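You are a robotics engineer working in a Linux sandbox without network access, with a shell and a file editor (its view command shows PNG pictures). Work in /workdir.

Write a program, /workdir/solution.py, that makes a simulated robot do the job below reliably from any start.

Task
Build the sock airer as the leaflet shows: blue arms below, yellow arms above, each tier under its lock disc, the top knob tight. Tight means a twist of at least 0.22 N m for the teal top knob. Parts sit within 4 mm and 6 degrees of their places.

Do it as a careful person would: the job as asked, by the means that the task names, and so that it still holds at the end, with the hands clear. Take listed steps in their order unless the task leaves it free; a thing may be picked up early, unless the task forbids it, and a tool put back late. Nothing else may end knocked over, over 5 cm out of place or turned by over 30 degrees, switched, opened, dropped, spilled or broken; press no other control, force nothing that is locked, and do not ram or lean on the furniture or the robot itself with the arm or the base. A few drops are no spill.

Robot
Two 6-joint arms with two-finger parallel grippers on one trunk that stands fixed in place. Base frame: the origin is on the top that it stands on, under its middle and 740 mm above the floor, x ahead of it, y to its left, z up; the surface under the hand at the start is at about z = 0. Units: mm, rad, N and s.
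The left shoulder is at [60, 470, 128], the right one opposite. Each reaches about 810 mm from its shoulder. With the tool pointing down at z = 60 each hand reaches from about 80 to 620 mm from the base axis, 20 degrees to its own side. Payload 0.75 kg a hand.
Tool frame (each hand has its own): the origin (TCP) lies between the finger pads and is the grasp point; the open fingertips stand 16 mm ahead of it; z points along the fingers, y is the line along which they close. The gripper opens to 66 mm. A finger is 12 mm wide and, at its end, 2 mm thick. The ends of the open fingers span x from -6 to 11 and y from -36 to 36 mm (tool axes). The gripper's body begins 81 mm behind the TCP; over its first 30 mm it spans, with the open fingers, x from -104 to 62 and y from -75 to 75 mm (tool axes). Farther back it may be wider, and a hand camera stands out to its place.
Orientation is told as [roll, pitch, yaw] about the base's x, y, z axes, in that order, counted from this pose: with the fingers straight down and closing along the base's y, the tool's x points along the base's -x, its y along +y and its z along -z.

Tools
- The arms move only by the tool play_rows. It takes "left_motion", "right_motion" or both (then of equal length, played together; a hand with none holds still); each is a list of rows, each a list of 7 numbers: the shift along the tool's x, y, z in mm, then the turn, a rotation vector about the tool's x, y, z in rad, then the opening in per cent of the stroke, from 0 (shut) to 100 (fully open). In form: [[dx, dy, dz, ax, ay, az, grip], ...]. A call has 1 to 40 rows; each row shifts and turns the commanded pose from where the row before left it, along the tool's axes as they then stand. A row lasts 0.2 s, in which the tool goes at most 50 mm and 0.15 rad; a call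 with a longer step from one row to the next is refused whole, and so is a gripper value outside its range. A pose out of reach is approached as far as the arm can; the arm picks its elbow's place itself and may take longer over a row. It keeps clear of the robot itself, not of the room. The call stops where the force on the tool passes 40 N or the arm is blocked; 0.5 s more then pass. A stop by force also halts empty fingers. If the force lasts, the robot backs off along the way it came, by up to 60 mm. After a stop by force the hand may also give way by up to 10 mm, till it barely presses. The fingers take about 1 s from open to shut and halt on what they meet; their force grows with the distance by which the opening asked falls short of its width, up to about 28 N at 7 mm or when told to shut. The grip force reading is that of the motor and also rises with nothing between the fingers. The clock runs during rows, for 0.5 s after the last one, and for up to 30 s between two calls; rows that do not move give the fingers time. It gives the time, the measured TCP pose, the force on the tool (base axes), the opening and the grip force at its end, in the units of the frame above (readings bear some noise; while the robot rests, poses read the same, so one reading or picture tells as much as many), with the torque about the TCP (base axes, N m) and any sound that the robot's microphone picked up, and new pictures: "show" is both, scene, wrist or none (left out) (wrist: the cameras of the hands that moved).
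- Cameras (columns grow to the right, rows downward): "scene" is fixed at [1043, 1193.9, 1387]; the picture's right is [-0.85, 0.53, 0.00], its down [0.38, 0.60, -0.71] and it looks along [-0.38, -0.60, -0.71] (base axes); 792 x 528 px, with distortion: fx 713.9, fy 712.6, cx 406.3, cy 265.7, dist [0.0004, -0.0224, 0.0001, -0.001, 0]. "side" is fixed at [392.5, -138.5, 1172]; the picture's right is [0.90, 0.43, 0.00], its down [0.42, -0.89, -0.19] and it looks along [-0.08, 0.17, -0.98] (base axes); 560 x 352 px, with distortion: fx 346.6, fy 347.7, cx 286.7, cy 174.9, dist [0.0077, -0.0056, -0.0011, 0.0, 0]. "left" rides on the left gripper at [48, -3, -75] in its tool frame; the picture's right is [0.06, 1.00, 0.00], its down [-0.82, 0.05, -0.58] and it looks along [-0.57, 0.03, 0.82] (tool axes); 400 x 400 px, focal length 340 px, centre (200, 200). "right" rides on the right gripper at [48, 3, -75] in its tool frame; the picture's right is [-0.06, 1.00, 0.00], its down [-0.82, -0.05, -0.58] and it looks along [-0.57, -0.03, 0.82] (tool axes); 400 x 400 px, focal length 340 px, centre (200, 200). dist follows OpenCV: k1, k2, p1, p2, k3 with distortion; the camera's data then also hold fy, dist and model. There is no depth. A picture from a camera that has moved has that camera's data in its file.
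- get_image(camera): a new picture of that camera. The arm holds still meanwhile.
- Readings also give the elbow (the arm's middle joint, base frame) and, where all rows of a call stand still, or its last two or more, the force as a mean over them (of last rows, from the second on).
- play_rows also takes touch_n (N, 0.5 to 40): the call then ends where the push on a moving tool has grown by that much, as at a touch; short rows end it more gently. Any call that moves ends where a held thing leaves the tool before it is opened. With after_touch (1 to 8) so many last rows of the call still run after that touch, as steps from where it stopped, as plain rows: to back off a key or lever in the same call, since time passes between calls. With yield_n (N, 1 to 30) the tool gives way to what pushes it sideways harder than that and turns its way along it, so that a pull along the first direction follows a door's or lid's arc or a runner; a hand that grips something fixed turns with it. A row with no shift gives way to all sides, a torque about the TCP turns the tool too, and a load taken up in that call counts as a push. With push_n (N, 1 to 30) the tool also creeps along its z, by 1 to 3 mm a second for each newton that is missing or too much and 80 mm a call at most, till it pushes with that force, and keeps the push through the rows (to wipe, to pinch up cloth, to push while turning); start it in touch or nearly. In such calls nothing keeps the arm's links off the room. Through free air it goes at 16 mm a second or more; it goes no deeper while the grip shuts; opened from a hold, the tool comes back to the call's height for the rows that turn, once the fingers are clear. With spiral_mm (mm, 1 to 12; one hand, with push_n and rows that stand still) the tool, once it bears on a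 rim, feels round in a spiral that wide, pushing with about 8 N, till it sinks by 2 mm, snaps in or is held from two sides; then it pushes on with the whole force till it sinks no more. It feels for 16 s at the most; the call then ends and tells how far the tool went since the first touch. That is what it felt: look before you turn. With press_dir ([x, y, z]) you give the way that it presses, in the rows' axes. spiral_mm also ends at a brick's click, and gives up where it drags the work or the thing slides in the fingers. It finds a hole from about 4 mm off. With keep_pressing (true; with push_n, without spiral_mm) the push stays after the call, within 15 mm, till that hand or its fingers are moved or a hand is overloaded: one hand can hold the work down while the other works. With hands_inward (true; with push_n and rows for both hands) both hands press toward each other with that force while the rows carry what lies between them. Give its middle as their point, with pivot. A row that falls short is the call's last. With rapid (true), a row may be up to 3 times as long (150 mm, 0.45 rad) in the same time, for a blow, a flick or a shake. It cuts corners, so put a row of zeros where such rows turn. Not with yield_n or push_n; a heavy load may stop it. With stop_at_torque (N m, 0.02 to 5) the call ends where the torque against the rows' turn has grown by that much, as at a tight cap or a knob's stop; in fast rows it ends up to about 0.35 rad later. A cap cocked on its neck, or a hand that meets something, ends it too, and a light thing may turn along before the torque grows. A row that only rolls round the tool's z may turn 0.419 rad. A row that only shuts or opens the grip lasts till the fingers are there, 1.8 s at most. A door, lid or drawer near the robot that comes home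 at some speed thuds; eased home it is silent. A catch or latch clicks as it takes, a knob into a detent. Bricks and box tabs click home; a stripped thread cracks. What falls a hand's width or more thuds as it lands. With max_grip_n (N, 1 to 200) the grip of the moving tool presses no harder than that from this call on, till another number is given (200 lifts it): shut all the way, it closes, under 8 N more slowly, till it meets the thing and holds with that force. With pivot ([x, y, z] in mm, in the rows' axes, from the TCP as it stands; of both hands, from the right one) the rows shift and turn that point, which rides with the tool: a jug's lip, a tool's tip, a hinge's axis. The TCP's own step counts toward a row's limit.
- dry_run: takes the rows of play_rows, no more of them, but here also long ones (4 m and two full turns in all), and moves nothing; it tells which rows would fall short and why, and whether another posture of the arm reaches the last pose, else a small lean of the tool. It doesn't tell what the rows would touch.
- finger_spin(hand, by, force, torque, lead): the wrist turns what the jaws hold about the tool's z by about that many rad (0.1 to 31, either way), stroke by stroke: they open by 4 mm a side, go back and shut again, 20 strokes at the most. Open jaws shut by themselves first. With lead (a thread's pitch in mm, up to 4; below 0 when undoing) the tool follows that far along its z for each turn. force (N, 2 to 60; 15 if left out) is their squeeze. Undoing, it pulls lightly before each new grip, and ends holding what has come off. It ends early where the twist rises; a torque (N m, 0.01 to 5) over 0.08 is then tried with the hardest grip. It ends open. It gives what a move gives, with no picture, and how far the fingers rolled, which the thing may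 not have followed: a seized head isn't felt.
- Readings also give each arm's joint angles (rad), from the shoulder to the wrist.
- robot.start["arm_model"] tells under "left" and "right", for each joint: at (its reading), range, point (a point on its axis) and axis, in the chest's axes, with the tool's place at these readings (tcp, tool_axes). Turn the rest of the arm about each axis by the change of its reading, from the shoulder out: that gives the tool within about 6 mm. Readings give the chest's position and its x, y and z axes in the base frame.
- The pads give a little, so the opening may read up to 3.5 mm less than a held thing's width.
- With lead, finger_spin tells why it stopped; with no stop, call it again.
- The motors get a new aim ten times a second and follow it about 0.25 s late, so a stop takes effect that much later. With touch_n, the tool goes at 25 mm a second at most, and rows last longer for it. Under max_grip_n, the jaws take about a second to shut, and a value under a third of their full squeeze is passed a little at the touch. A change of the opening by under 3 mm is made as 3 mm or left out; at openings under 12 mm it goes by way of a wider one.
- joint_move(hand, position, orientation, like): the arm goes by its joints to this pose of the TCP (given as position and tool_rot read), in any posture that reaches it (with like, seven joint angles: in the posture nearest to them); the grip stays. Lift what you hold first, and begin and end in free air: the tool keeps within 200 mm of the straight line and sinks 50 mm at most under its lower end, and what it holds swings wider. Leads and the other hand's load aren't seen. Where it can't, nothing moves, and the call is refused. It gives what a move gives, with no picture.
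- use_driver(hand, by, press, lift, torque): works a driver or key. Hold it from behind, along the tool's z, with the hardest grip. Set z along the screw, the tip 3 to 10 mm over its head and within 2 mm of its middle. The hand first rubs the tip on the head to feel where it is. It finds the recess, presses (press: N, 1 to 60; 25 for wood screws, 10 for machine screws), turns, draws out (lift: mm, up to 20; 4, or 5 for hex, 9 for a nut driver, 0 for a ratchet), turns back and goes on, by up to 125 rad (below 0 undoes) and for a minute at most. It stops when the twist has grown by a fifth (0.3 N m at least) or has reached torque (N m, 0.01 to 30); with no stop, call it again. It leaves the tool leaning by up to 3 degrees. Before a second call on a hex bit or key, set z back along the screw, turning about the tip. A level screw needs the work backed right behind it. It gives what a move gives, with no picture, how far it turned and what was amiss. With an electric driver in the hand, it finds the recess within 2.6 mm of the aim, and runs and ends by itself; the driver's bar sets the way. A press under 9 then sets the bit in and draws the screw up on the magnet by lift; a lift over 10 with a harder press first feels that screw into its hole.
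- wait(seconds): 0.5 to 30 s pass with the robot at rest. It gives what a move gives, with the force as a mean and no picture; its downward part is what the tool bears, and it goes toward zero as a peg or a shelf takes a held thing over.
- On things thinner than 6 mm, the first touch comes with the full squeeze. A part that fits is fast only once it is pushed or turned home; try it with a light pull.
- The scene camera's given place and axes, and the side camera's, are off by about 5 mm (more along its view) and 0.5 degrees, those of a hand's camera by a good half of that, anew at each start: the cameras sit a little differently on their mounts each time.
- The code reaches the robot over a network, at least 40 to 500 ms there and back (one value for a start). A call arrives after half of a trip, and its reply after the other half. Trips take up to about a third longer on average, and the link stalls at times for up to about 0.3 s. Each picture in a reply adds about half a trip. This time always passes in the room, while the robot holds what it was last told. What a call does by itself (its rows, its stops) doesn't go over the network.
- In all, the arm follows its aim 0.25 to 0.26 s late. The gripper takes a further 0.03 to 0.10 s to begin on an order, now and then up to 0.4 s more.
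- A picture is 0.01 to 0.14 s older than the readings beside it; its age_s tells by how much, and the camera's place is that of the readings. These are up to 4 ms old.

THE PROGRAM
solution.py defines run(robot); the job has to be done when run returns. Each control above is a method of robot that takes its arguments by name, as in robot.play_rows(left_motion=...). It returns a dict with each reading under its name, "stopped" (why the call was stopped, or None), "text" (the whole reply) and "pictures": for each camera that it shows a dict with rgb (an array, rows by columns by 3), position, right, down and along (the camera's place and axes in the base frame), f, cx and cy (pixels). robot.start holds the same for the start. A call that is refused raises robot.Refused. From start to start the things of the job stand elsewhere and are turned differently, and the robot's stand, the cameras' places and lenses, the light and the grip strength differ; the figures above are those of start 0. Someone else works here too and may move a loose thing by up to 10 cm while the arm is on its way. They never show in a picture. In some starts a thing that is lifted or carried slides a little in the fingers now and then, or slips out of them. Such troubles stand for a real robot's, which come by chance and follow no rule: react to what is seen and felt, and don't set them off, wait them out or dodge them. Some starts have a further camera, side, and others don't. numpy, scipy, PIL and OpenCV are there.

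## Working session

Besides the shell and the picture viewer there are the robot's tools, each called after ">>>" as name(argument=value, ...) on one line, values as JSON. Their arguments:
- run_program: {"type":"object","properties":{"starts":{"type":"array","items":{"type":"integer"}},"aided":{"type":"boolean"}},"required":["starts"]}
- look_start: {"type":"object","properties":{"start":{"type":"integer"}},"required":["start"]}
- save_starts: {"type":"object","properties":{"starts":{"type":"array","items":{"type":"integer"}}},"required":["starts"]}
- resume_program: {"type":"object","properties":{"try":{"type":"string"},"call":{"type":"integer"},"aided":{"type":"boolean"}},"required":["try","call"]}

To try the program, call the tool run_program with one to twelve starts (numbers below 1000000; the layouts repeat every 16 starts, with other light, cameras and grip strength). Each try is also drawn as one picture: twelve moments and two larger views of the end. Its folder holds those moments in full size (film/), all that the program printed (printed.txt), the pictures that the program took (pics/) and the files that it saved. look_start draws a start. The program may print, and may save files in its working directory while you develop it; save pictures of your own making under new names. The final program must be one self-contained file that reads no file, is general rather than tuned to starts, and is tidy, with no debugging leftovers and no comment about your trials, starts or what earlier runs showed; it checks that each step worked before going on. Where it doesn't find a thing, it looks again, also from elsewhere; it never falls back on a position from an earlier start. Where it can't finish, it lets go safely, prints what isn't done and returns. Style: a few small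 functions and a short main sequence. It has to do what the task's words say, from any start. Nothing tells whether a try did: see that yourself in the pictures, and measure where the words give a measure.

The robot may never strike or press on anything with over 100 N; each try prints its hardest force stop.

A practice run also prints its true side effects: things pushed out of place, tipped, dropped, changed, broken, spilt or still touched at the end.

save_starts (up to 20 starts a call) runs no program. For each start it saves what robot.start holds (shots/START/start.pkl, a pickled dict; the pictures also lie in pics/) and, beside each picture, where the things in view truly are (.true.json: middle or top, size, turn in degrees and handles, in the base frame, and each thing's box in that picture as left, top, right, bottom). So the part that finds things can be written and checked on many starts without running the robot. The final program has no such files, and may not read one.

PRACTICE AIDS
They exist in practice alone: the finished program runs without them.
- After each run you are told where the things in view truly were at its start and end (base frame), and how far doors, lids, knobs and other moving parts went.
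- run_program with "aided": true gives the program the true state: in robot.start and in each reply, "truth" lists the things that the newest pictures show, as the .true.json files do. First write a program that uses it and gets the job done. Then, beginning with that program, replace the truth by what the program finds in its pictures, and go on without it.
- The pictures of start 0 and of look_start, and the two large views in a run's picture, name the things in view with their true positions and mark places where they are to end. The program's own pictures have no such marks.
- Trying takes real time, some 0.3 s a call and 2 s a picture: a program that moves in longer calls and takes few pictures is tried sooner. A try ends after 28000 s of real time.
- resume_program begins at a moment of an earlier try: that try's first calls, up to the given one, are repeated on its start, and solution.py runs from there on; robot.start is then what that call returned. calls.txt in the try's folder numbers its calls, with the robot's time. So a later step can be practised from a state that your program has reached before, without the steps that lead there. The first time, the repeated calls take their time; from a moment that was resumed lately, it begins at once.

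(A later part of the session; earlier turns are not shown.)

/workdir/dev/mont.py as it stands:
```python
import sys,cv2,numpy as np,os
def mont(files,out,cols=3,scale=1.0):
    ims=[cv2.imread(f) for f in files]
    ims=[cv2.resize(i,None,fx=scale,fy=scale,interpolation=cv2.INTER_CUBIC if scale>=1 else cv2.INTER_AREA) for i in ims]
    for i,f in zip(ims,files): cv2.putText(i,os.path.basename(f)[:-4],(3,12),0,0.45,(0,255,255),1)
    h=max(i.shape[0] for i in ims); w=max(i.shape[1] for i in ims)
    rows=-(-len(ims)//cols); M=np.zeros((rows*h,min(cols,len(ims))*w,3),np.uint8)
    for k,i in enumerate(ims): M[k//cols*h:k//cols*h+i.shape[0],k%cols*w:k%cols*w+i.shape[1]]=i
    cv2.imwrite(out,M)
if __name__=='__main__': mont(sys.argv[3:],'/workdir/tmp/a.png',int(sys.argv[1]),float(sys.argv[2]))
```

>>> run_program(starts=[84,85,86,87,88,89,90,91,92,93,94,95])

```text
start 84: the program ran to its end; ended at 2361 s after 948 calls; force stops 0; side effects: none; picture: runs/040_start84/film.png
truly, at the start (base frame, mm): airer foot middle [252.0, -30.0, 31.0], turned -97.0 degrees; teal drip dish middle [-34.0, -266.0, 15.0], turned 16.0 degrees; long airer pole middle [-25.0, 230.0, 111.0], turned 56.0 degrees; white hub middle [427.0, -36.0, 12.0], turned 179.0 degrees; long blue arm middle [438.0, -234.0, 33.0], turned 108.0 degrees; long blue arm middle [396.0, -248.0, 33.0], turned 108.0 degrees; long blue arm middle [354.0, -261.0, 33.0], turned 108.0 degrees; long blue arm middle [312.0, -275.0, 33.0], turned 108.0 degrees; long blue arm middle [271.0, -288.0, 33.0], turned 108.0 degrees; long blue arm middle [229.0, -302.0, 33.0], turned 108.0 degrees; grey lock disc middle [248.0, 134.0, 5.0], turned 118.0 degrees; short airer pole middle [15.0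, 288.0, 88.0], turned 56.0 degrees; white hub middle [419.0, 151.0, 12.0], turned 116.0 degrees; short yellow arm middle [373.0, 397.0, 33.0], turned 108.0 degrees; short yellow arm middle [331.0, 383.0, 33.0], turned 108.0 degrees; short yellow arm middle [289.0, 369.0, 33.0], turned 108.0 degrees
truly, at the end (base frame, mm): airer foot middle [176.0, 19.0, 31.0], turned -92.0 degrees; teal drip dish middle [176.0, 18.0, 37.0], turned -91.0 degrees; long airer pole middle [176.0, 19.0, 129.0], turned 88.0 degrees; white hub middle [176.0, 18.0, 161.0], turned -153.0 degrees; long blue arm middle [171.0, -66.0, 156.0], turned -93.0 degrees; long blue arm middle [100.0, -19.0, 156.0], turned -153.0 degrees; long blue arm middle [247.0, -28.0, 156.0], turned -33.0 degrees; long blue arm middle [252.0, 56.0, 156.0], turned 27.0 degrees; long blue arm middle [181.0, 103.0, 156.0], turned 87.0 degrees; long blue arm middle [105.0, 65.0, 156.0], turned 147.0 degrees; grey lock disc middle [177.0, 18.0, 190.0], turned -100.0 degrees; short airer pole middle [177.0, 19.0, 267.0], turned -34.0 degrees; white hub middle [177.0, 19.0, 292.0], turned 142.0 degrees; short yellow arm middle [128.0, 57.0, 289.0], turned 142.0 degrees; short yellow arm middle [167.0, -43.0, 289.0], turned -98.0 degrees; short yellow arm middle [234.0, 42.0, 289.0], turned 22.0 degrees
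Trouble: the yellow arm has slipped out
Trouble: the yellow arm is not where it was put
The airer is built and its knob is tight.

start 85: the program ran to its end; ended at 1816 s after 876 calls; force stops 0; side effects: none; picture: runs/040_start85/film.png
truly, at the start (base frame, mm): airer foot middle [233.0, 62.0, 31.0], turned 92.0 degrees; teal drip dish middle [38.0, -234.0, 15.0], turned 69.0 degrees; long airer pole middle [75.0, 166.0, 111.0], turned 118.0 degrees; white hub middle [410.0, -62.0, 12.0], turned -19.0 degrees; long blue arm middle [450.0, -263.0, 33.0], turned 88.0 degrees; long blue arm middle [406.0, -261.0, 33.0], turned 88.0 degrees; long blue arm middle [362.0, -259.0, 33.0], turned 88.0 degrees; long blue arm middle [318.0, -258.0, 33.0], turned 88.0 degrees; long blue arm middle [274.0, -256.0, 33.0], turned 88.0 degrees; long blue arm middle [230.0, -254.0, 33.0], turned 88.0 degrees; grey lock disc middle [388.0, 123.0, 5.0], turned 36.0 degrees; short airer pole middle [42.0, 228.0, 88.0], turned 118.0 degrees; white hub middle [221.0, -91.0, 12.0], turned 108.0 degrees; short yellow arm middle [439.0, 336.0, 33.0], turned 81.0 degrees; short yellow arm middle [396.0, 343.0, 33.0], turned 81.0 degrees; short yellow arm middle [352.0, 349.0, 33.0], turned 81.0 degrees
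truly, at the end (base frame, mm): airer foot middle [186.0, 24.0, 31.0], turned 89.0 degrees; teal drip dish middle [186.0, 24.0, 37.0], turned 171.0 degrees; long airer pole middle [186.0, 24.0, 129.0], turned 29.0 degrees; white hub middle [186.0, 24.0, 292.0], turned -32.0 degrees; long blue arm middle [183.0, -61.0, 156.0], turned -92.0 degrees; long blue arm middle [112.0, -16.0, 156.0], turned -152.0 degrees; long blue arm middle [258.0, -22.0, 156.0], turned -32.0 degrees; long blue arm middle [115.0, 69.0, 156.0], turned 148.0 degrees; long blue arm middle [261.0, 63.0, 156.0], turned 28.0 degrees; long blue arm middle [190.0, 108.0, 156.0], turned 88.0 degrees; grey lock disc middle [187.0, 23.0, 321.0], turned 91.0 degrees; short airer pole middle [187.0, 24.0, 267.0], turned 28.0 degrees; white hub middle [186.0, 24.0, 161.0], turned -32.0 degrees; short yellow arm middle [188.0, 86.0, 289.0], turned 89.0 degrees; short yellow arm middle [134.0, 56.0, 289.0], turned 149.0 degrees; short yellow arm middle [241.0, 53.0, 289.0], turned 28.0 degrees
The airer is built and its knob is tight.

start 86: the program ran to its end; ended at 2034 s after 990 calls; force stops 0; side effects: none; picture: runs/040_start86/film.png
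truly, at the start (base frame, mm): airer foot middle [247.0, 58.0, 31.0], turned -81.0 degrees; teal drip dish middle [-19.0, -225.0, 15.0], turned 113.0 degrees; long airer pole middle [14.0, 248.0, 111.0], turned 114.0 degrees; white hub middle [339.0, -107.0, 12.0], turned 152.0 degrees; long blue arm middle [374.0, -287.0, 33.0], turned 80.0 degrees; long blue arm middle [331.0, -280.0, 33.0], turned 80.0 degrees; long blue arm middle [287.0, -272.0, 33.0], turned 80.0 degrees; long blue arm middle [244.0, -265.0, 33.0], turned 80.0 degrees; long blue arm middle [201.0, -257.0, 33.0], turned 80.0 degrees; long blue arm middle [157.0, -250.0, 33.0], turned 80.0 degrees; grey lock disc middle [414.0, 10.0, 5.0], turned -53.0 degrees; short airer pole middle [-14.0, 312.0, 88.0], turned 114.0 degrees; white hub middle [160.0, 247.0, 12.0], turned -88.0 degrees; short yellow arm middle [403.0, 366.0, 33.0], turned 96.0 degrees; short yellow arm middle [359.0, 362.0, 33.0], turned 96.0 degrees; short yellow arm middle [315.0, 357.0, 33.0], turned 96.0 degrees
truly, at the end (base frame, mm): airer foot middle [176.0, 17.0, 31.0], turned -85.0 degrees; teal drip dish middle [177.0, 17.0, 37.0], turned -62.0 degrees; long airer pole middle [176.0, 18.0, 129.0], turned 156.0 degrees; white hub middle [176.0, 17.0, 161.0], turned 155.0 degrees; long blue arm middle [184.0, -67.0, 156.0], turned -85.0 degrees; long blue arm middle [107.0, -32.0, 156.0], turned -145.0 degrees; long blue arm middle [253.0, -18.0, 156.0], turned -25.0 degrees; long blue arm middle [99.0, 53.0, 156.0], turned 155.0 degrees; long blue arm middle [245.0, 66.0, 156.0], turned 35.0 degrees; long blue arm middle [168.0, 102.0, 156.0], turned 95.0 degrees; grey lock disc middle [176.0, 18.0, 190.0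], turned 36.0 degrees; short airer pole middle [176.0, 17.0, 267.0], turned -86.0 degrees; white hub middle [176.0, 18.0, 292.0], turned 93.0 degrees; short yellow arm middle [120.0, 45.0, 289.0], turned 154.0 degrees; short yellow arm middle [228.0, 52.0, 289.0], turned 34.0 degrees; short yellow arm middle [180.0, -44.0, 289.0], turned -87.0 degrees
Trouble: the fingers do not get to the yellow arm
Trouble: the fingers do not get to the yellow arm
Trouble: no free way for the left hand
Trouble: no free way for the left hand
The airer is built and its knob is tight.

start 87: the program ran to its end; ended at 1759 s after 868 calls; force stops 0; side effects: none; picture: runs/040_start87/film.png
truly, at the start (base frame, mm): airer foot middle [220.0, 50.0, 31.0], turned 90.0 degrees; teal drip dish middle [49.0, -245.0, 15.0], turned 94.0 degrees; long airer pole middle [107.0, 235.0, 111.0], turned 100.0 degrees; white hub middle [436.0, -52.0, 12.0], turned -97.0 degrees; long blue arm middle [439.0, -248.0, 33.0], turned 88.0 degrees; long blue arm middle [395.0, -247.0, 33.0], turned 88.0 degrees; long blue arm middle [351.0, -245.0, 33.0], turned 88.0 degrees; long blue arm middle [307.0, -244.0, 33.0], turned 88.0 degrees; long blue arm middle [263.0, -242.0, 33.0], turned 88.0 degrees; long blue arm middle [219.0, -241.0, 33.0], turned 88.0 degrees; grey lock disc middle [388.0, 81.0, 5.0], turned -57.0 degrees; short airer pole middle [95.0, 304.0, 88.0], turned 100.0 degrees; white hub middle [354.0, -100.0, 12.0], turned 174.0 degrees; short yellow arm middle [410.0, 329.0, 33.0], turned 66.0 degrees; short yellow arm middle [370.0, 346.0, 33.0], turned 66.0 degrees; short yellow arm middle [329.0, 364.0, 33.0], turned 66.0 degrees
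truly, at the end (base frame, mm): airer foot middle [156.0, 14.0, 31.0], turned 88.0 degrees; teal drip dish middle [157.0, 14.0, 37.0], turned -44.0 degrees; long airer pole middle [156.0, 14.0, 129.0], turned 148.0 degrees; white hub middle [156.0, 14.0, 292.0], turned -94.0 degrees; long blue arm middle [152.0, -71.0, 156.0], turned -92.0 degrees; long blue arm middle [80.0, -25.0, 156.0], turned -152.0 degrees; long blue arm middle [227.0, -32.0, 156.0], turned -32.0 degrees; long blue arm middle [84.0, 59.0, 156.0], turned 148.0 degrees; long blue arm middle [231.0, 53.0, 156.0], turned 28.0 degrees; long blue arm middle [159.0, 99.0, 156.0], turned 88.0 degrees; grey lock disc middle [155.0, 14.0, 191.0], turned 102.0 degrees; short airer pole middle [156.0, 14.0, 267.0], turned 147.0 degrees; white hub middle [155.0, 14.0, 161.0], turned 88.0 degrees; short yellow arm middle [159.0, 76.0, 289.0], turned 87.0 degrees; short yellow arm middle [100.0, -13.0, 290.0], turned -153.0 degrees; short yellow arm middle [152.0, -48.0, 290.0], turned -94.0 degrees
The airer is built and its knob is tight.

start 88: the program ran to its end; ended at 1722 s after 840 calls; force stops 0; side effects: none; picture: runs/040_start88/film.png
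truly, at the start (base frame, mm): airer foot middle [197.0, 31.0, 31.0], turned 87.0 degrees; teal drip dish middle [26.0, -220.0, 15.0], turned 94.0 degrees; long airer pole middle [13.0, 143.0, 111.0], turned 89.0 degrees; white hub middle [411.0, -113.0, 12.0], turned -56.0 degrees; long blue arm middle [406.0, -269.0, 33.0], turned 88.0 degrees; long blue arm middle [362.0, -267.0, 33.0], turned 88.0 degrees; long blue arm middle [318.0, -266.0, 33.0], turned 88.0 degrees; long blue arm middle [274.0, -264.0, 33.0], turned 88.0 degrees; long blue arm middle [230.0, -262.0, 33.0], turned 88.0 degrees; long blue arm middle [186.0, -261.0, 33.0], turned 88.0 degrees; grey lock disc middle [408.0, -7.0, 5.0], turned -43.0 degrees; short airer pole middle [14.0, 213.0, 88.0], turned 89.0 degrees; white hub middle [400.0, 112.0, 12.0], turned 144.0 degrees; short yellow arm middle [405.0, 320.0, 33.0], turned 87.0 degrees; short yellow arm middle [361.0, 322.0, 33.0], turned 87.0 degrees; short yellow arm middle [317.0, 324.0, 33.0], turned 87.0 degrees
truly, at the end (base frame, mm): airer foot middle [170.0, 21.0, 31.0], turned 89.0 degrees; teal drip dish middle [170.0, 21.0, 37.0], turned -57.0 degrees; long airer pole middle [169.0, 21.0, 129.0], turned 149.0 degrees; white hub middle [169.0, 21.0, 292.0], turned -93.0 degrees; long blue arm middle [166.0, -64.0, 156.0], turned -92.0 degrees; long blue arm middle [94.0, -19.0, 156.0], turned -152.0 degrees; long blue arm middle [241.0, -24.0, 156.0], turned -32.0 degrees; long blue arm middle [97.0, 66.0, 156.0], turned 148.0 degrees; long blue arm middle [244.0, 61.0, 156.0], turned 28.0 degrees; long blue arm middle [172.0, 106.0, 156.0], turned 88.0 degrees; grey lock disc middle [170.0, 21.0, 321.0], turned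 116.0 degrees; short airer pole middle [169.0, 21.0, 267.0], turned 28.0 degrees; white hub middle [169.0, 21.0, 161.0], turned -152.0 degrees; short yellow arm middle [224.0, 49.0, 289.0], turned 27.0 degrees; short yellow arm middle [114.0, -7.0, 289.0], turned -153.0 degrees; short yellow arm middle [221.0, -13.0, 289.0], turned -33.0 degrees
The airer is built and its knob is tight.

start 89: the program ran to its end; ended at 6947 s after 2091 calls; force stops 0; side effects: sa knob on the floor; picture: runs/040_start89/film.png
truly, at the start (base frame, mm): airer foot middle [185.0, 2.0, 31.0], turned 96.0 degrees; teal drip dish middle [19.0, -232.0, 15.0], turned -5.0 degrees; long airer pole middle [-82.0, 112.0, 111.0], turned 79.0 degrees; white hub middle [276.0, -175.0, 12.0], turned 141.0 degrees; long blue arm middle [395.0, -323.0, 33.0], turned 93.0 degrees; long blue arm middle [351.0, -325.0, 33.0], turned 93.0 degrees; long blue arm middle [307.0, -327.0, 33.0], turned 93.0 degrees; long blue arm middle [263.0, -329.0, 33.0], turned 93.0 degrees; long blue arm middle [219.0, -331.0, 33.0], turned 93.0 degrees; long blue arm middle [175.0, -333.0, 33.0], turned 93.0 degrees; grey lock disc middle [340.0, 35.0, 5.0], turned 0.0 degrees; short airer pole middle [-69.0, 181.0, 88.0], turned 79.0 degrees; white hub middle [360.0, -55.0, 12.0], turned 1.0 degrees; short yellow arm middle [347.0, 299.0, 33.0], turned 92.0 degrees; short yellow arm middle [303.0, 297.0, 33.0], turned 92.0 degrees; short yellow arm middle [259.0, 296.0, 33.0], turned 92.0 degrees
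truly, at the end (base frame, mm): airer foot middle [185.0, 2.0, 31.0], turned 96.0 degrees; teal drip dish middle [186.0, 2.0, 37.0], turned -164.0 degrees; long airer pole middle [185.0, 2.0, 129.0], turned 36.0 degrees; white hub middle [185.0, 2.0, 292.0], turned -23.0 degrees; long blue arm middle [117.0, -48.0, 156.0], turned -144.0 degrees; long blue arm middle [263.0, -32.0, 156.0], turned -24.0 degrees; long blue arm middle [108.0, 36.0, 156.0], turned 156.0 degrees; long blue arm middle [254.0, 52.0, 156.0], turned 36.0 degrees; long blue arm middle [177.0, 86.0, 156.0], turned 96.0 degrees; long blue arm middle [194.0, -82.0, 156.0], turned -84.0 degrees; grey lock disc middle [185.0, 2.0, 190.0], turned 6.0 degrees; short airer pole middle [185.0, 2.0, 267.0], turned 156.0 degrees; white hub middle [185.0, 2.0, 161.0], turned 36.0 degrees; short yellow arm middle [136.0, -34.0, 288.0], turned -143.0 degrees; short yellow arm middle [234.0, 39.0, 288.0], turned 37.0 degrees; short yellow arm middle [242.0, -22.0, 288.0], turned -23.0 degrees
Trouble: the knob has slipped out
Trouble: cannot find the knob
Trouble: cannot find the knob
Trouble: cannot find the knob
Trouble: cannot find the knob
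Trouble: cannot find the knob
Trouble: cannot find the knob
Trouble: cannot find the knob
Trouble: cannot find the knob
Trouble: cannot find the knob
Trouble: no way to move the knob
Trouble: cannot find the knob
Trouble: cannot find the knob
Trouble: cannot find the knob
Not finished: gave up on the knob. Still to be fitted: knob.

start 90: the program ran to its end; ended at 2134 s after 776 calls; force stops 0; side effects: none; picture: runs/040_start90/film.png
truly, at the start (base frame, mm): airer foot middle [186.0, 79.0, 31.0], turned 95.0 degrees; teal drip dish middle [50.0, -187.0, 15.0], turned 96.0 degrees; long airer pole middle [0.0, 231.0, 111.0], turned 116.0 degrees; white hub middle [392.0, -124.0, 12.0], turned 70.0 degrees; long blue arm middle [432.0, -288.0, 33.0], turned 82.0 degrees; long blue arm middle [388.0, -282.0, 33.0], turned 82.0 degrees; long blue arm middle [344.0, -276.0, 33.0], turned 82.0 degrees; long blue arm middle [301.0, -270.0, 33.0], turned 82.0 degrees; long blue arm middle [257.0, -264.0, 33.0], turned 82.0 degrees; long blue arm middle [213.0, -258.0, 33.0], turned 82.0 degrees; grey lock disc middle [258.0, -130.0, 5.0], turned 176.0 degrees; short airer pole middle [-30.0, 294.0, 88.0], turned 116.0 degrees; white hub middle [432.0, 159.0, 12.0], turned 107.0 degrees; short yellow arm middle [374.0, 374.0, 33.0], turned 106.0 degrees; short yellow arm middle [332.0, 361.0, 33.0], turned 106.0 degrees; short yellow arm middle [290.0, 349.0, 33.0], turned 106.0 degrees
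truly, at the end (base frame, mm): airer foot middle [169.0, 16.0, 31.0], turned 88.0 degrees; teal drip dish middle [169.0, 16.0, 37.0], turned -26.0 degrees; long airer pole middle [169.0, 16.0, 129.0], turned 149.0 degrees; white hub middle [169.0, 16.0, 161.0], turned 29.0 degrees; long blue arm middle [168.0, -68.0, 156.0], turned -91.0 degrees; long blue arm middle [95.0, -25.0, 156.0], turned -151.0 degrees; long blue arm middle [242.0, -27.0, 156.0], turned -31.0 degrees; long blue arm middle [96.0, 59.0, 156.0], turned 149.0 degrees; long blue arm middle [243.0, 57.0, 156.0], turned 29.0 degrees; long blue arm middle [170.0, 101.0, 156.0], turned 89.0 degrees; grey lock disc middle [168.0, 16.0, 191.0], turned -67.0 degrees; short airer pole middle [80.0, 320.0, 21.0], turned -61.0 degrees; white hub middle [432.0, 159.0, 12.0], turned 107.0 degrees; short yellow arm middle [376.0, 374.0, 33.0], turned 106.0 degrees; short yellow arm middle [333.0, 362.0, 33.0], turned 106.0 degrees; short yellow arm middle [291.0, 349.0, 33.0], turned 106.0 degrees
Trouble: the short pole does not go in
Trouble: lost hold of the short pole
Trouble: no way to move the short pole
Trouble: no way to move the short pole
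Trouble: no way to move the short pole
Trouble: no way to move the short pole
Trouble: no way to move the short pole
Trouble: no way to move the short pole
Trouble: no way to move the short pole
Trouble: no way to move the short pole
Trouble: no way to move the short pole
Trouble: no way to move the short pole
Trouble: no way to move the short pole
Trouble: no way to move the short pole
Not finished: gave up on the short pole. Still to be fitted: short pole, hub, lock disc, knob, yellow arm, yellow arm, yellow arm, yellow arm, yellow arm, yellow arm.

start 91: the program ran to its end; ended at 6262 s after 1579 calls; force stops 0; side effects: none; picture: runs/040_start91/film.png
truly, at the start (base frame, mm): airer foot middle [229.0, 24.0, 31.0], turned 93.0 degrees; teal drip dish middle [46.0, -206.0, 15.0], turned 82.0 degrees; long airer pole middle [40.0, 185.0, 111.0], turned 74.0 degrees; white hub middle [411.0, 187.0, 12.0], turned 111.0 degrees; long blue arm middle [423.0, -241.0, 33.0], turned 102.0 degrees; long blue arm middle [380.0, -250.0, 33.0], turned 102.0 degrees; long blue arm middle [337.0, -259.0, 33.0], turned 102.0 degrees; long blue arm middle [294.0, -268.0, 33.0], turned 102.0 degrees; long blue arm middle [250.0, -277.0, 33.0], turned 102.0 degrees; long blue arm middle [207.0, -286.0, 33.0], turned 102.0 degrees; grey lock disc middle [401.0, -54.0, 5.0], turned -146.0 degrees; short airer pole middle [60.0, 252.0, 88.0], turned 74.0 degrees; white hub middle [419.0, 50.0, 12.0], turned 85.0 degrees; short yellow arm middle [404.0, 310.0, 33.0], turned 92.0 degrees; short yellow arm middle [360.0, 308.0, 33.0], turned 92.0 degrees; short yellow arm middle [316.0, 307.0, 33.0], turned 92.0 degrees
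truly, at the end (base frame, mm): airer foot middle [182.0, 49.0, 31.0], turned 89.0 degrees; teal drip dish middle [182.0, 50.0, 37.0], turned -54.0 degrees; long airer pole middle [183.0, 52.0, 129.0], turned 89.0 degrees; white hub middle [411.0, 187.0, 12.0], turned 111.0 degrees; long blue arm middle [422.0, -241.0, 33.0], turned 102.0 degrees; long blue arm middle [379.0, -250.0, 33.0], turned 102.0 degrees; long blue arm middle [336.0, -259.0, 33.0], turned 102.0 degrees; long blue arm middle [168.0, 86.0, 102.0], turned -109.0 degrees; long blue arm middle [185.0, 137.0, 152.0], turned 89.0 degrees; long blue arm middle [258.0, 93.0, 152.0], turned 29.0 degrees; grey lock disc middle [401.0, -54.0, 5.0], turned -146.0 degrees; short airer pole middle [60.0, 253.0, 88.0], turned 74.0 degrees; white hub middle [184.0, 52.0, 162.0], turned -31.0 degrees; short yellow arm middle [404.0, 310.0, 33.0], turned 92.0 degrees; short yellow arm middle [360.0, 308.0, 33.0], turned 92.0 degrees; short yellow arm middle [316.0, 307.0, 33.0], turned 92.0 degrees
Trouble: the blue arm has not stayed on its seat
Trouble: no way to move the blue arm
Trouble: cannot find the blue arm
Trouble: cannot find the blue arm
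Trouble: cannot find the blue arm
Trouble: the fingers missed the blue arm
Trouble: cannot find the blue arm
Trouble: cannot find the blue arm
Trouble: cannot find the blue arm
Trouble: cannot find the blue arm
Trouble: cannot find the blue arm
Trouble: no way to move the blue arm
Trouble: cannot find the blue arm
Trouble: cannot find the blue arm
Not finished: gave up on the blue arm. Still to be fitted: short pole, hub, lock disc, lock disc, knob, blue arm, blue arm, blue arm, blue arm, yellow arm, yellow arm, yellow arm, yellow arm, yellow arm, yellow arm.

start 92: the program ran to its end; ended at 1579 s after 621 calls; force stops 0; side effects: none; picture: runs/040_start92/film.png
truly, at the start (base frame, mm): airer foot middle [198.0, -8.0, 31.0], turned 77.0 degrees; teal drip dish middle [23.0, -256.0, 15.0], turned 92.0 degrees; long airer pole middle [106.0, 208.0, 111.0], turned 112.0 degrees; white hub middle [353.0, -86.0, 12.0], turned -86.0 degrees; long blue arm middle [427.0, -307.0, 33.0], turned 86.0 degrees; long blue arm middle [383.0, -304.0, 33.0], turned 86.0 degrees; long blue arm middle [339.0, -301.0, 33.0], turned 86.0 degrees; long blue arm middle [295.0, -298.0, 33.0], turned 86.0 degrees; long blue arm middle [251.0, -295.0, 33.0], turned 86.0 degrees; long blue arm middle [208.0, -292.0, 33.0], turned 86.0 degrees; grey lock disc middle [282.0, 149.0, 5.0], turned -92.0 degrees; short airer pole middle [80.0, 272.0, 88.0], turned 112.0 degrees; white hub middle [401.0, 102.0, 12.0], turned -145.0 degrees; short yellow arm middle [417.0, 259.0, 33.0], turned 86.0 degrees; short yellow arm middle [373.0, 262.0, 33.0], turned 86.0 degrees; short yellow arm middle [329.0, 265.0, 33.0], turned 86.0 degrees
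truly, at the end (base frame, mm): airer foot middle [266.0, 22.0, 31.0], turned 87.0 degrees; teal drip dish middle [22.0, -246.0, 15.0], turned 75.0 degrees; long airer pole middle [106.0, 208.0, 111.0], turned 112.0 degrees; white hub middle [353.0, -86.0, 12.0], turned -86.0 degrees; long blue arm middle [427.0, -307.0, 33.0], turned 86.0 degrees; long blue arm middle [383.0, -304.0, 33.0], turned 86.0 degrees; long blue arm middle [339.0, -301.0, 33.0], turned 86.0 degrees; long blue arm middle [295.0, -298.0, 33.0], turned 86.0 degrees; long blue arm middle [251.0, -295.0, 33.0], turned 86.0 degrees; long blue arm middle [208.0, -292.0, 33.0], turned 86.0 degrees; grey lock disc middle [-7.0, 206.0, 5.0], turned -88.0 degrees; short airer pole middle [80.0, 272.0, 88.0], turned 112.0 degrees; white hub middle [393.0, 453.0, 12.0], turned 139.0 degrees; short yellow arm middle [417.0, 259.0, 33.0], turned 86.0 degrees; short yellow arm middle [373.0, 262.0, 33.0], turned 86.0 degrees; short yellow arm middle [329.0, 265.0, 33.0], turned 86.0 degrees
Trouble: the dish has slipped out
Trouble: the foot is not where it was
Trouble: the foot is not where it was
Trouble: the foot is not where it was
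Trouble: the foot is not where it was
Trouble: the foot is not where it was
Trouble: the foot is not where it was
Trouble: the foot is not where it was
Trouble: the foot is not where it was
Trouble: the foot is not where it was
Trouble: the foot is not where it was
Trouble: the foot is not where it was
Trouble: the foot is not where it was
Trouble: the foot is not where it was
Not finished: gave up on the dish. Still to be fitted: dish, long pole, short pole, hub, hub, lock disc, lock disc, knob, blue arm, blue arm, blue arm, blue arm, blue arm, blue arm, yellow arm, yellow arm, yellow arm, yellow arm, yellow arm, yellow arm.

start 93: the program ran to its end; ended at 1990 s after 791 calls; force stops 0; side effects: none; picture: runs/040_start93/film.png
truly, at the start (base frame, mm): airer foot middle [216.0, 84.0, 31.0], turned 89.0 degrees; teal drip dish middle [56.0, -196.0, 15.0], turned 94.0 degrees; long airer pole middle [3.0, 232.0, 111.0], turned 103.0 degrees; white hub middle [334.0, -153.0, 12.0], turned -94.0 degrees; long blue arm middle [445.0, -285.0, 33.0], turned 92.0 degrees; long blue arm middle [401.0, -287.0, 33.0], turned 92.0 degrees; long blue arm middle [357.0, -288.0, 33.0], turned 92.0 degrees; long blue arm middle [313.0, -290.0, 33.0], turned 92.0 degrees; long blue arm middle [269.0, -291.0, 33.0], turned 92.0 degrees; long blue arm middle [225.0, -293.0, 33.0], turned 92.0 degrees; grey lock disc middle [229.0, -67.0, 5.0], turned 9.0 degrees; short airer pole middle [-13.0, 301.0, 88.0], turned 103.0 degrees; white hub middle [387.0, -13.0, 12.0], turned 58.0 degrees; short yellow arm middle [388.0, 234.0, 33.0], turned 86.0 degrees; short yellow arm middle [344.0, 237.0, 33.0], turned 86.0 degrees; short yellow arm middle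 [300.0, 240.0, 33.0], turned 86.0 degrees
truly, at the end (base frame, mm): airer foot middle [174.0, 22.0, 31.0], turned 91.0 degrees; teal drip dish middle [175.0, 22.0, 37.0], turned -41.0 degrees; long airer pole middle [174.0, 21.0, 129.0], turned 32.0 degrees; white hub middle [174.0, 21.0, 292.0], turned 33.0 degrees; long blue arm middle [175.0, -63.0, 156.0], turned -90.0 degrees; long blue arm middle [101.0, -21.0, 156.0], turned -150.0 degrees; long blue arm middle [248.0, -20.0, 156.0], turned -30.0 degrees; long blue arm middle [101.0, 63.0, 156.0], turned 150.0 degrees; long blue arm middle [248.0, 64.0, 156.0], turned 30.0 degrees; long blue arm middle [174.0, 106.0, 156.0], turned 90.0 degrees; grey lock disc middle [175.0, 22.0, 191.0], turned 82.0 degrees; short airer pole middle [174.0, 21.0, 267.0], turned 153.0 degrees; white hub middle [174.0, 21.0, 161.0], turned 90.0 degrees; short yellow arm middle [122.0, -12.0, 290.0], turned -147.0 degrees; short yellow arm middle [230.0, -7.0, 290.0], turned -27.0 degrees; short yellow arm middle [177.0, -41.0, 289.0], turned -87.0 degrees
The airer is built and its knob is tight.

start 94: the program ran to its end; ended at 1844 s after 828 calls; force stops 0; side effects: none; picture: runs/040_start94/film.png
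truly, at the start (base frame, mm): airer foot middle [220.0, -50.0, 31.0], turned 90.0 degrees; teal drip dish middle [34.0, -264.0, 15.0], turned -90.0 degrees; long airer pole middle [41.0, 182.0, 111.0], turned 113.0 degrees; white hub middle [367.0, -127.0, 12.0], turned 178.0 degrees; long blue arm middle [435.0, -268.0, 33.0], turned 102.0 degrees; long blue arm middle [392.0, -277.0, 33.0], turned 102.0 degrees; long blue arm middle [349.0, -286.0, 33.0], turned 102.0 degrees; long blue arm middle [306.0, -294.0, 33.0], turned 102.0 degrees; long blue arm middle [263.0, -303.0, 33.0], turned 102.0 degrees; long blue arm middle [220.0, -312.0, 33.0], turned 102.0 degrees; grey lock disc middle [241.0, 100.0, 5.0], turned -126.0 degrees; short airer pole middle [13.0, 246.0, 88.0], turned 113.0 degrees; white hub middle [453.0, 6.0, 12.0], turned -159.0 degrees; short yellow arm middle [348.0, 198.0, 33.0], turned 59.0 degrees; short yellow arm middle [310.0, 221.0, 33.0], turned 59.0 degrees; short yellow arm middle [272.0, 243.0, 33.0], turned 59.0 degrees
truly, at the end (base frame, mm): airer foot middle [178.0, 10.0, 31.0], turned 91.0 degrees; teal drip dish middle [178.0, 10.0, 37.0], turned 16.0 degrees; long airer pole middle [178.0, 10.0, 129.0], turned 31.0 degrees; white hub middle [178.0, 10.0, 161.0], turned -151.0 degrees; long blue arm middle [176.0, -75.0, 156.0], turned -91.0 degrees; long blue arm middle [104.0, -31.0, 156.0], turned -151.0 degrees; long blue arm middle [251.0, -34.0, 156.0], turned -31.0 degrees; long blue arm middle [106.0, 54.0, 156.0], turned 149.0 degrees; long blue arm middle [180.0, 95.0, 156.0], turned 89.0 degrees; long blue arm middle [252.0, 51.0, 156.0], turned 29.0 degrees; grey lock disc middle [179.0, 10.0, 190.0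], turned -8.0 degrees; short airer pole middle [178.0, 10.0, 267.0], turned 30.0 degrees; white hub middle [178.0, 10.0, 292.0], turned 151.0 degrees; short yellow arm middle [231.0, 43.0, 289.0], turned 32.0 degrees; short yellow arm middle [233.0, -19.0, 289.0], turned -28.0 degrees; short yellow arm middle [180.0, -52.0, 289.0], turned -88.0 degrees
Trouble: the yellow arm has slipped out
The airer is built and its knob is tight.

start 95: the program ran to its end; ended at 1718 s after 816 calls; force stops 0; side effects: none; picture: runs/040_start95/film.png
truly, at the start (base frame, mm): airer foot middle [184.0, 75.0, 31.0], turned 93.0 degrees; teal drip dish middle [62.0, -250.0, 15.0], turned 86.0 degrees; long airer pole middle [-2.0, 226.0, 111.0], turned 97.0 degrees; white hub middle [309.0, -110.0, 12.0], turned -90.0 degrees; long blue arm middle [454.0, -289.0, 33.0], turned 90.0 degrees; long blue arm middle [410.0, -289.0, 33.0], turned 90.0 degrees; long blue arm middle [366.0, -290.0, 33.0], turned 90.0 degrees; long blue arm middle [322.0, -290.0, 33.0], turned 90.0 degrees; long blue arm middle [278.0, -290.0, 33.0], turned 90.0 degrees; long blue arm middle [234.0, -291.0, 33.0], turned 90.0 degrees; grey lock disc middle [409.0, 196.0, 5.0], turned -140.0 degrees; short airer pole middle [-10.0, 295.0, 88.0], turned 97.0 degrees; white hub middle [356.0, 83.0, 12.0], turned -85.0 degrees; short yellow arm middle [453.0, 358.0, 33.0], turned 87.0 degrees; short yellow arm middle [409.0, 360.0, 33.0], turned 87.0 degrees; short yellow arm middle [365.0, 362.0, 33.0], turned 87.0 degrees
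truly, at the end (base frame, mm): airer foot middle [174.0, 20.0, 31.0], turned 89.0 degrees; teal drip dish middle [174.0, 20.0, 37.0], turned -66.0 degrees; long airer pole middle [174.0, 20.0, 129.0], turned 24.0 degrees; white hub middle [173.0, 20.0, 161.0], turned -36.0 degrees; long blue arm middle [164.0, -64.0, 156.0], turned -96.0 degrees; long blue arm middle [96.0, -14.0, 156.0], turned -156.0 degrees; long blue arm middle [242.0, -30.0, 156.0], turned -36.0 degrees; long blue arm middle [105.0, 70.0, 156.0], turned 144.0 degrees; long blue arm middle [251.0, 54.0, 156.0], turned 24.0 degrees; long blue arm middle [182.0, 104.0, 156.0], turned 84.0 degrees; grey lock disc middle [173.0, 19.0, 321.0], turned -131.0 degrees; short airer pole middle [174.0, 20.0, 267.0], turned 140.0 degrees; white hub middle [174.0, 20.0, 292.0], turned -44.0 degrees; short yellow arm middle [188.0, 80.0, 289.0], turned 77.0 degrees; short yellow arm middle [128.0, 63.0, 289.0], turned 136.0 degrees; short yellow arm middle [233.0, 38.0, 290.0], turned 17.0 degrees
Trouble: cannot see the foot well
The airer is built and its knob is tight.
```

```bash
cd /workdir; ls runs/040_start90 | head; ls runs/040_start90/pics | head -8; ls runs/040_start90/pics | wc -l; sed -n 1,8p runs/040_start90/calls.txt | cut -c1-900; cat runs/040_start90/pics/$(ls runs/040_start90/pics | grep json | sed -n 8p); cat tmp/k3.py dev/pics.py; ls dev
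```

```text
calls.txt
film
film.png
pics
printed.txt
solution.py
000_left.json
000_left.png
000_right.json
000_right.png
000_scene.json
000_scene.png
000_side.json
000_side.png
426
1 1.0 s joint_move
2 2.0 s joint_move
3 5.0 s play_rows
4 8.8 s play_rows
5 14.8 s play_rows
6 14.9 s get_image
7 25.8 s play_rows
8 30.4 s play_rows
{"position": [141.1, 552.4, 354.4], "right": [0.4336, 0.901, 0.0105], "down": [0.799, -0.3899, 0.4579], "along": [0.4166, -0.1901, -0.889], "f": 340.5, "cx": 200.0, "cy": 200.0, "age_s": 0.05}import pickle,sys,numpy as np
np.set_printoptions(precision=3,suppress=True,linewidth=200)
L=[]
with open(sys.argv[1]+'/rec.pkl','rb') as f:
    while True:
        try: L.append(pickle.load(f))
        except EOFError: break
for i in map(int,sys.argv[2:]):
    n,kw,r=L[i]; s='left' if 'left_motion' in kw else 'right'
    rows=np.array(kw.get(s+'_motion',[[0]*7]))
    print(i,len(rows),r[s+'_position'],np.array(r[s+'_joint angles'])[[0,1,3,4,5,6]],r[s+'_force'],r[s+'_ft_torque'][2],r[s+'_grip_width'],rows[0][:6], (r['stopped'] or '')[:18])
import sys,glob,os,re; sys.path.insert(0,'/workdir/dev')
from mont import mont
d='/workdir/runs/'+sys.argv[1]
files=sorted(glob.glob(d+'/pics/*.png'),key=lambda f:int(os.path.basename(f).split('_')[0]))
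files=[f for f in files if not os.path.basename(f).startswith('000')]
calls=[int(l.split()[0]) for l in open(d+'/calls.txt') if 'get_image' in l]
m=dict(zip(calls,files)); print(len(calls),len(files))
mont([m[int(c)] for c in sys.argv[4:]],'/workdir/tmp/a.png',int(sys.argv[2]),float(sys.argv[3]))
an30.py
an31.py
an32.py
an4.py
an4b.py
body.py
build.sh
cal1.py
cal2.py
cal3.py
cal4.py
ck.sh
crop.py
dbg.py
drops.py
ed.py
ex1.py
ex10.py
ex11.py
ex12.py
ex13.py
ex14.py
ex15.py
ex16.py
ex17.py
ex18.py
ex2.py
ex3.py
ex4.py
ex5.py
ex6.py
ex7.py
ex8.py
ex9.py
exbase.py
exlib.py
final.sh
holdt.py
holdu.py
holdv.py
holdw.py
kin.py
lib.py
mont.py
nn.sh
ns.sh
pics.py
plot.py
replay.py
resurvey.py
snap.py
snapc.py
snapk.py
summ.py
tilt.py
tilt2.py
tr.py
tt.py
undef.py
vis0.py
vs.py
```

```bash
cd /workdir; ls; wc -l src/*.py solution.py; cat src/p8_main.py
```

```text
__pycache__
dev
pics
runs
shots
solution.py
src
start0
tmp
   110 src/p1_math.py
   131 src/p2_shapes.py
   292 src/p3_world.py
   206 src/p4_hand.py
   128 src/p5_plan.py
   217 src/p6_find.py
   117 src/p6b_locate.py
   428 src/p7_skills.py
   184 src/p8_main.py
  1788 solution.py
  3601 total

# ---------------------------------------------------------------- the job

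KIT = (('foot', FOOT, 1), ('dish', DISH, 1), ('long pole', LONG_POLE, 1), ('short pole', SHORT_POLE, 1), ('hub', HUB, 2), ('lock disc', DISC, 2),
       ('knob', KNOB, 1), ('blue arm', BLUE_ARM, 6), ('yellow arm', YELLOW_ARM, 6), ('pole holder', HOLDER, 1))
SMALL = (HUB, DISC, KNOB)


def two_hands(robot):
    belief = Belief()
    hands = [Hand(robot, belief, side) for side in ('left', 'right')]
    hands[0].other, hands[1].other = hands[::-1]
    return hands


def survey(hands, kit):
    """Finds all the parts."""
    belief = hands[0].belief
    belief.fixtures = [Fixture(ROOM), Fixture(UNSEEN)]
    for hand in hands:
        hand.jump(raised(hand.pose(), 270 - hand.pose()[2, 3]))
    for hand in hands:
        park(hand)
    search(hands, sum(kit.values(), []))
    belief.fixtures.pop()
    for shape in (BLUE_ARM, YELLOW_ARM):
        orient(hands, kit[shape])
        slab = Shape([], [Solid((-10, -30, -50), (2 * shape.solids[0].half[0], 30, -26))])
        belief.fixtures += [Fixture(slab, arm.pose()) for arm in kit[shape]]


def leaflet(hands, kit):
    """The leaflet's steps: the part, what it goes on, its seat there and the depth of the fit."""
    (foot,), (dish,), (long,), (short,) = (kit[shape] for shape in (FOOT, DISH, LONG_POLE, SHORT_POLE))
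    yield dish, foot, pose(22 * Z), 40
    for tier, (pole, base, height, shape) in enumerate(((long, foot, 34, BLUE_ARM), (short, long, 160, YELLOW_ARM))):
        hub, body, end = kit[HUB][tier], pole.shape.solids[0].half[2] * 2, pole.shape.top
        yield pole, base, pose(height * Z), base.shape.top + 2 - height
        yield hub, pole, pose(body * Z), end + 2 - body
        while arms := [arm for arm in kit[shape] if arm.parent is not hub]:
            slots = free_slots(hands, hub, kit[shape])
            yield best_arm(hands, arms, [hub.pose() @ slot for slot in slots]), hub, slots[0], TAB
        yield kit[DISC][tier], pole, pose((body + 35) * Z), end + 2 - body - 35
    yield kit[KNOB][0], short, pose(132 * Z), 14


def free_slots(hands, hub, arms):
    """The hub's empty slots; those farthest from the hand that brings the arms come first."""
    slots = [pose(turn=k * SIXTH * Z) @ pose(SLOT_SEAT) for k in range(6)]
    slots = [slot for slot in slots if not any(arm.parent is hub and gap(arm.local(), slot)[0] < 9 for arm in arms)]
    shoulder = min((hand.links.shoulder for hand in hands), key=lambda shoulder: sum(norm(shoulder - arm.place()) for arm in arms))
    return sorted(slots, key=lambda slot: -norm(apply(hub.pose(), slot[:3, 3]) - shoulder))


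def nearest_first(kit, point):
    for parts in kit.values():
        parts.sort(key=lambda part: norm((part.place() - point)[:2]))


def in_the_way(kit, point):
    """The small parts that would lie under the airer at this point."""
    swept = kit[FOOT][0].belief.near(kit[FOOT][0].place(), point, 70)
    return [part for shape in SMALL for part in kit[shape] if norm((part.place() - point)[:2]) < (160 if part is kit[HUB][0] else 245)
            or part in swept and norm(part.place() - point) < norm(part.place() - kit[FOOT][0].place()) + 20]


def rehearse(hands, kit, site):
    """What it would cost to build the airer with its foot at this pose."""
    belief, parts = hands[0].belief, sum(kit.values(), [])
    state, things, places = belief.state(), belief.things, [(part.base, part.parent) for part in parts]
    nearest_first(kit, site[:3, 3])
    costs = [0.3 * len(in_the_way(kit, site[:3, 3]))]
    belief.things = [thing for thing in belief.things if thing.shape not in SMALL]
    kit[FOOT][0].put(site, 0)
    for part, base, seat, depth in leaflet(hands, kit):
        if part.shape in SMALL:
            belief.things.append(part)
        else:
            costs.append(min(12, plan(hands, part, part.pose(), base.pose() @ seat, depth)[0]))
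        part.put(seat, 0, base)
    belief.go_back(state)
    belief.things = things
    for part, (base, parent) in zip(parts, places):
        part.base, part.parent = base, parent
    note('site', site[:2, 3], round(yaw_of(site) / DEG), np.round(costs, 1), sum(costs))
    return sum(costs)


def choose_site(hands, kit):
    """The pose of the foot at which both hands can best reach all that they have to."""
    here, skip = kit[FOOT][0].pose(), kit[FOOT] + [part for shape in SMALL for part in kit[shape]]
    points = [np.array([x, y, 0.0]) for x in (175, 205) for y in (-40, -10, 20, 50, 80)]
    sites = [here] + [pose(point, SIXTH / 2 * Z) for point in points if room_at(hands[0].belief, point, skip) > 115]
    site = min(sites, key=lambda site: rehearse(hands, kit, site) + 1.5 * (site is not here))
    nearest_first(kit, site[:3, 3])
    return site


def free_hand(hand):
    """Puts down what the hand still holds, or else lets go, and draws back. Tells whether a part was put down."""
    part = hand.held
    if part and part.homes and abs(hand.width - part.shape.width) < 3.5:
        local, parent = part.homes.pop()
        hand.glide(raised(hand.pose(), 20))
        if parent:
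            insert(hand, parent, local, 26)
            release(hand, parent, local, 26)
        else:
            set_down(hand, local if part.shape in (FOOT, DISH) else spot_for_held(hand))
        return True
    if part:
        part.put(part.pose(), 0)
        let_go(hand, 50)
    elif not hand.parked:
        hand.grip(min(66, hand.width + 9))
        hand.glide(raised(hand.pose(), 30))
    return False


def recover(hands, part):
    """After a step has failed: frees the hands and finds the part again."""
    if not any([free_hand(hand) for hand in hands]):
        part.belief.things = [thing for thing in part.belief.things if thing is not part]
        note('GONE', part.name, part.place())
        if part.shape is FOOT:
            search(hands, [part], [(0.5, FOOT, part.pose())])
        else:
            locate(hands, part)
        note('FOUND', part.place(), np.arccos(part.pose()[2, 2]) / DEG); tshow(part.name.split()[-1])


def persist(action, hands, part, *how):
    """Does something with a part; if that fails, finds the part anew and tries again."""
    for part.failures in range(14):
        try:
            if part.failures:
                recover(hands, part)
            return action(hands, part, *how)
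        except Trouble as trouble:
            note('TROUBLE', trouble); tshow(None)
            print('Trouble:', trouble)
    raise Trouble('gave up on the ' + part.name)


def prepare(hands, kit):
    """Clears a site for the airer and stands the foot there."""
    foot = kit[FOOT][0]
    persist(inspect, hands, foot)
    site = choose_site(hands, kit)
    for part in in_the_way(kit, site[:3, 3]):
        persist(put_aside, hands, part, raised(site, 200), site[:3, 3])
    for _ in range(3):
        note('FOOT', foot.place(), yaw_of(foot.pose()) / DEG, site[:3, 3], yaw_of(site) / DEG); tshow('foot')
        if norm(foot.place() - site[:3, 3]) > 9 or abs(wrap(yaw_of(foot.pose()) - yaw_of(site), SIXTH)) > 5 * DEG:
            persist(slide, hands, foot, site)
            persist(inspect, hands, foot)
    align(hands, foot)


def withdraw(hands):
    """Leaves both hands empty and clear of the airer."""
    for hand in hands:
        for _ in range(3):
            with contextlib.suppress(Trouble, hand.robot.Refused):
                if hand.held:
                    free_hand(hand)
                if not hand.parked:
                    park(hand)


def run(robot):
    hands, done = two_hands(robot), []
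    kit = {shape: [Thing(hands[0].belief, name, shape, np.eye(4), spread(0, 0)) for _ in range(count)] for name, shape, count in KIT}
    try:
        survey(hands, kit)
        prepare(hands, kit)
        for part, base, seat, depth in leaflet(hands, kit):
            persist(mount, hands, part, base, seat, depth)
            done.append(part)
        print('The airer is built and its knob is tight.')
    except (Trouble, robot.Refused) as trouble:
        left = [part.name for _, shape, _ in KIT[1:-1] for part in kit[shape] if part not in done]
        print('Not finished: %s. Still to be fitted: %s.' % (trouble, ', '.join(left)))
    withdraw(hands)
```

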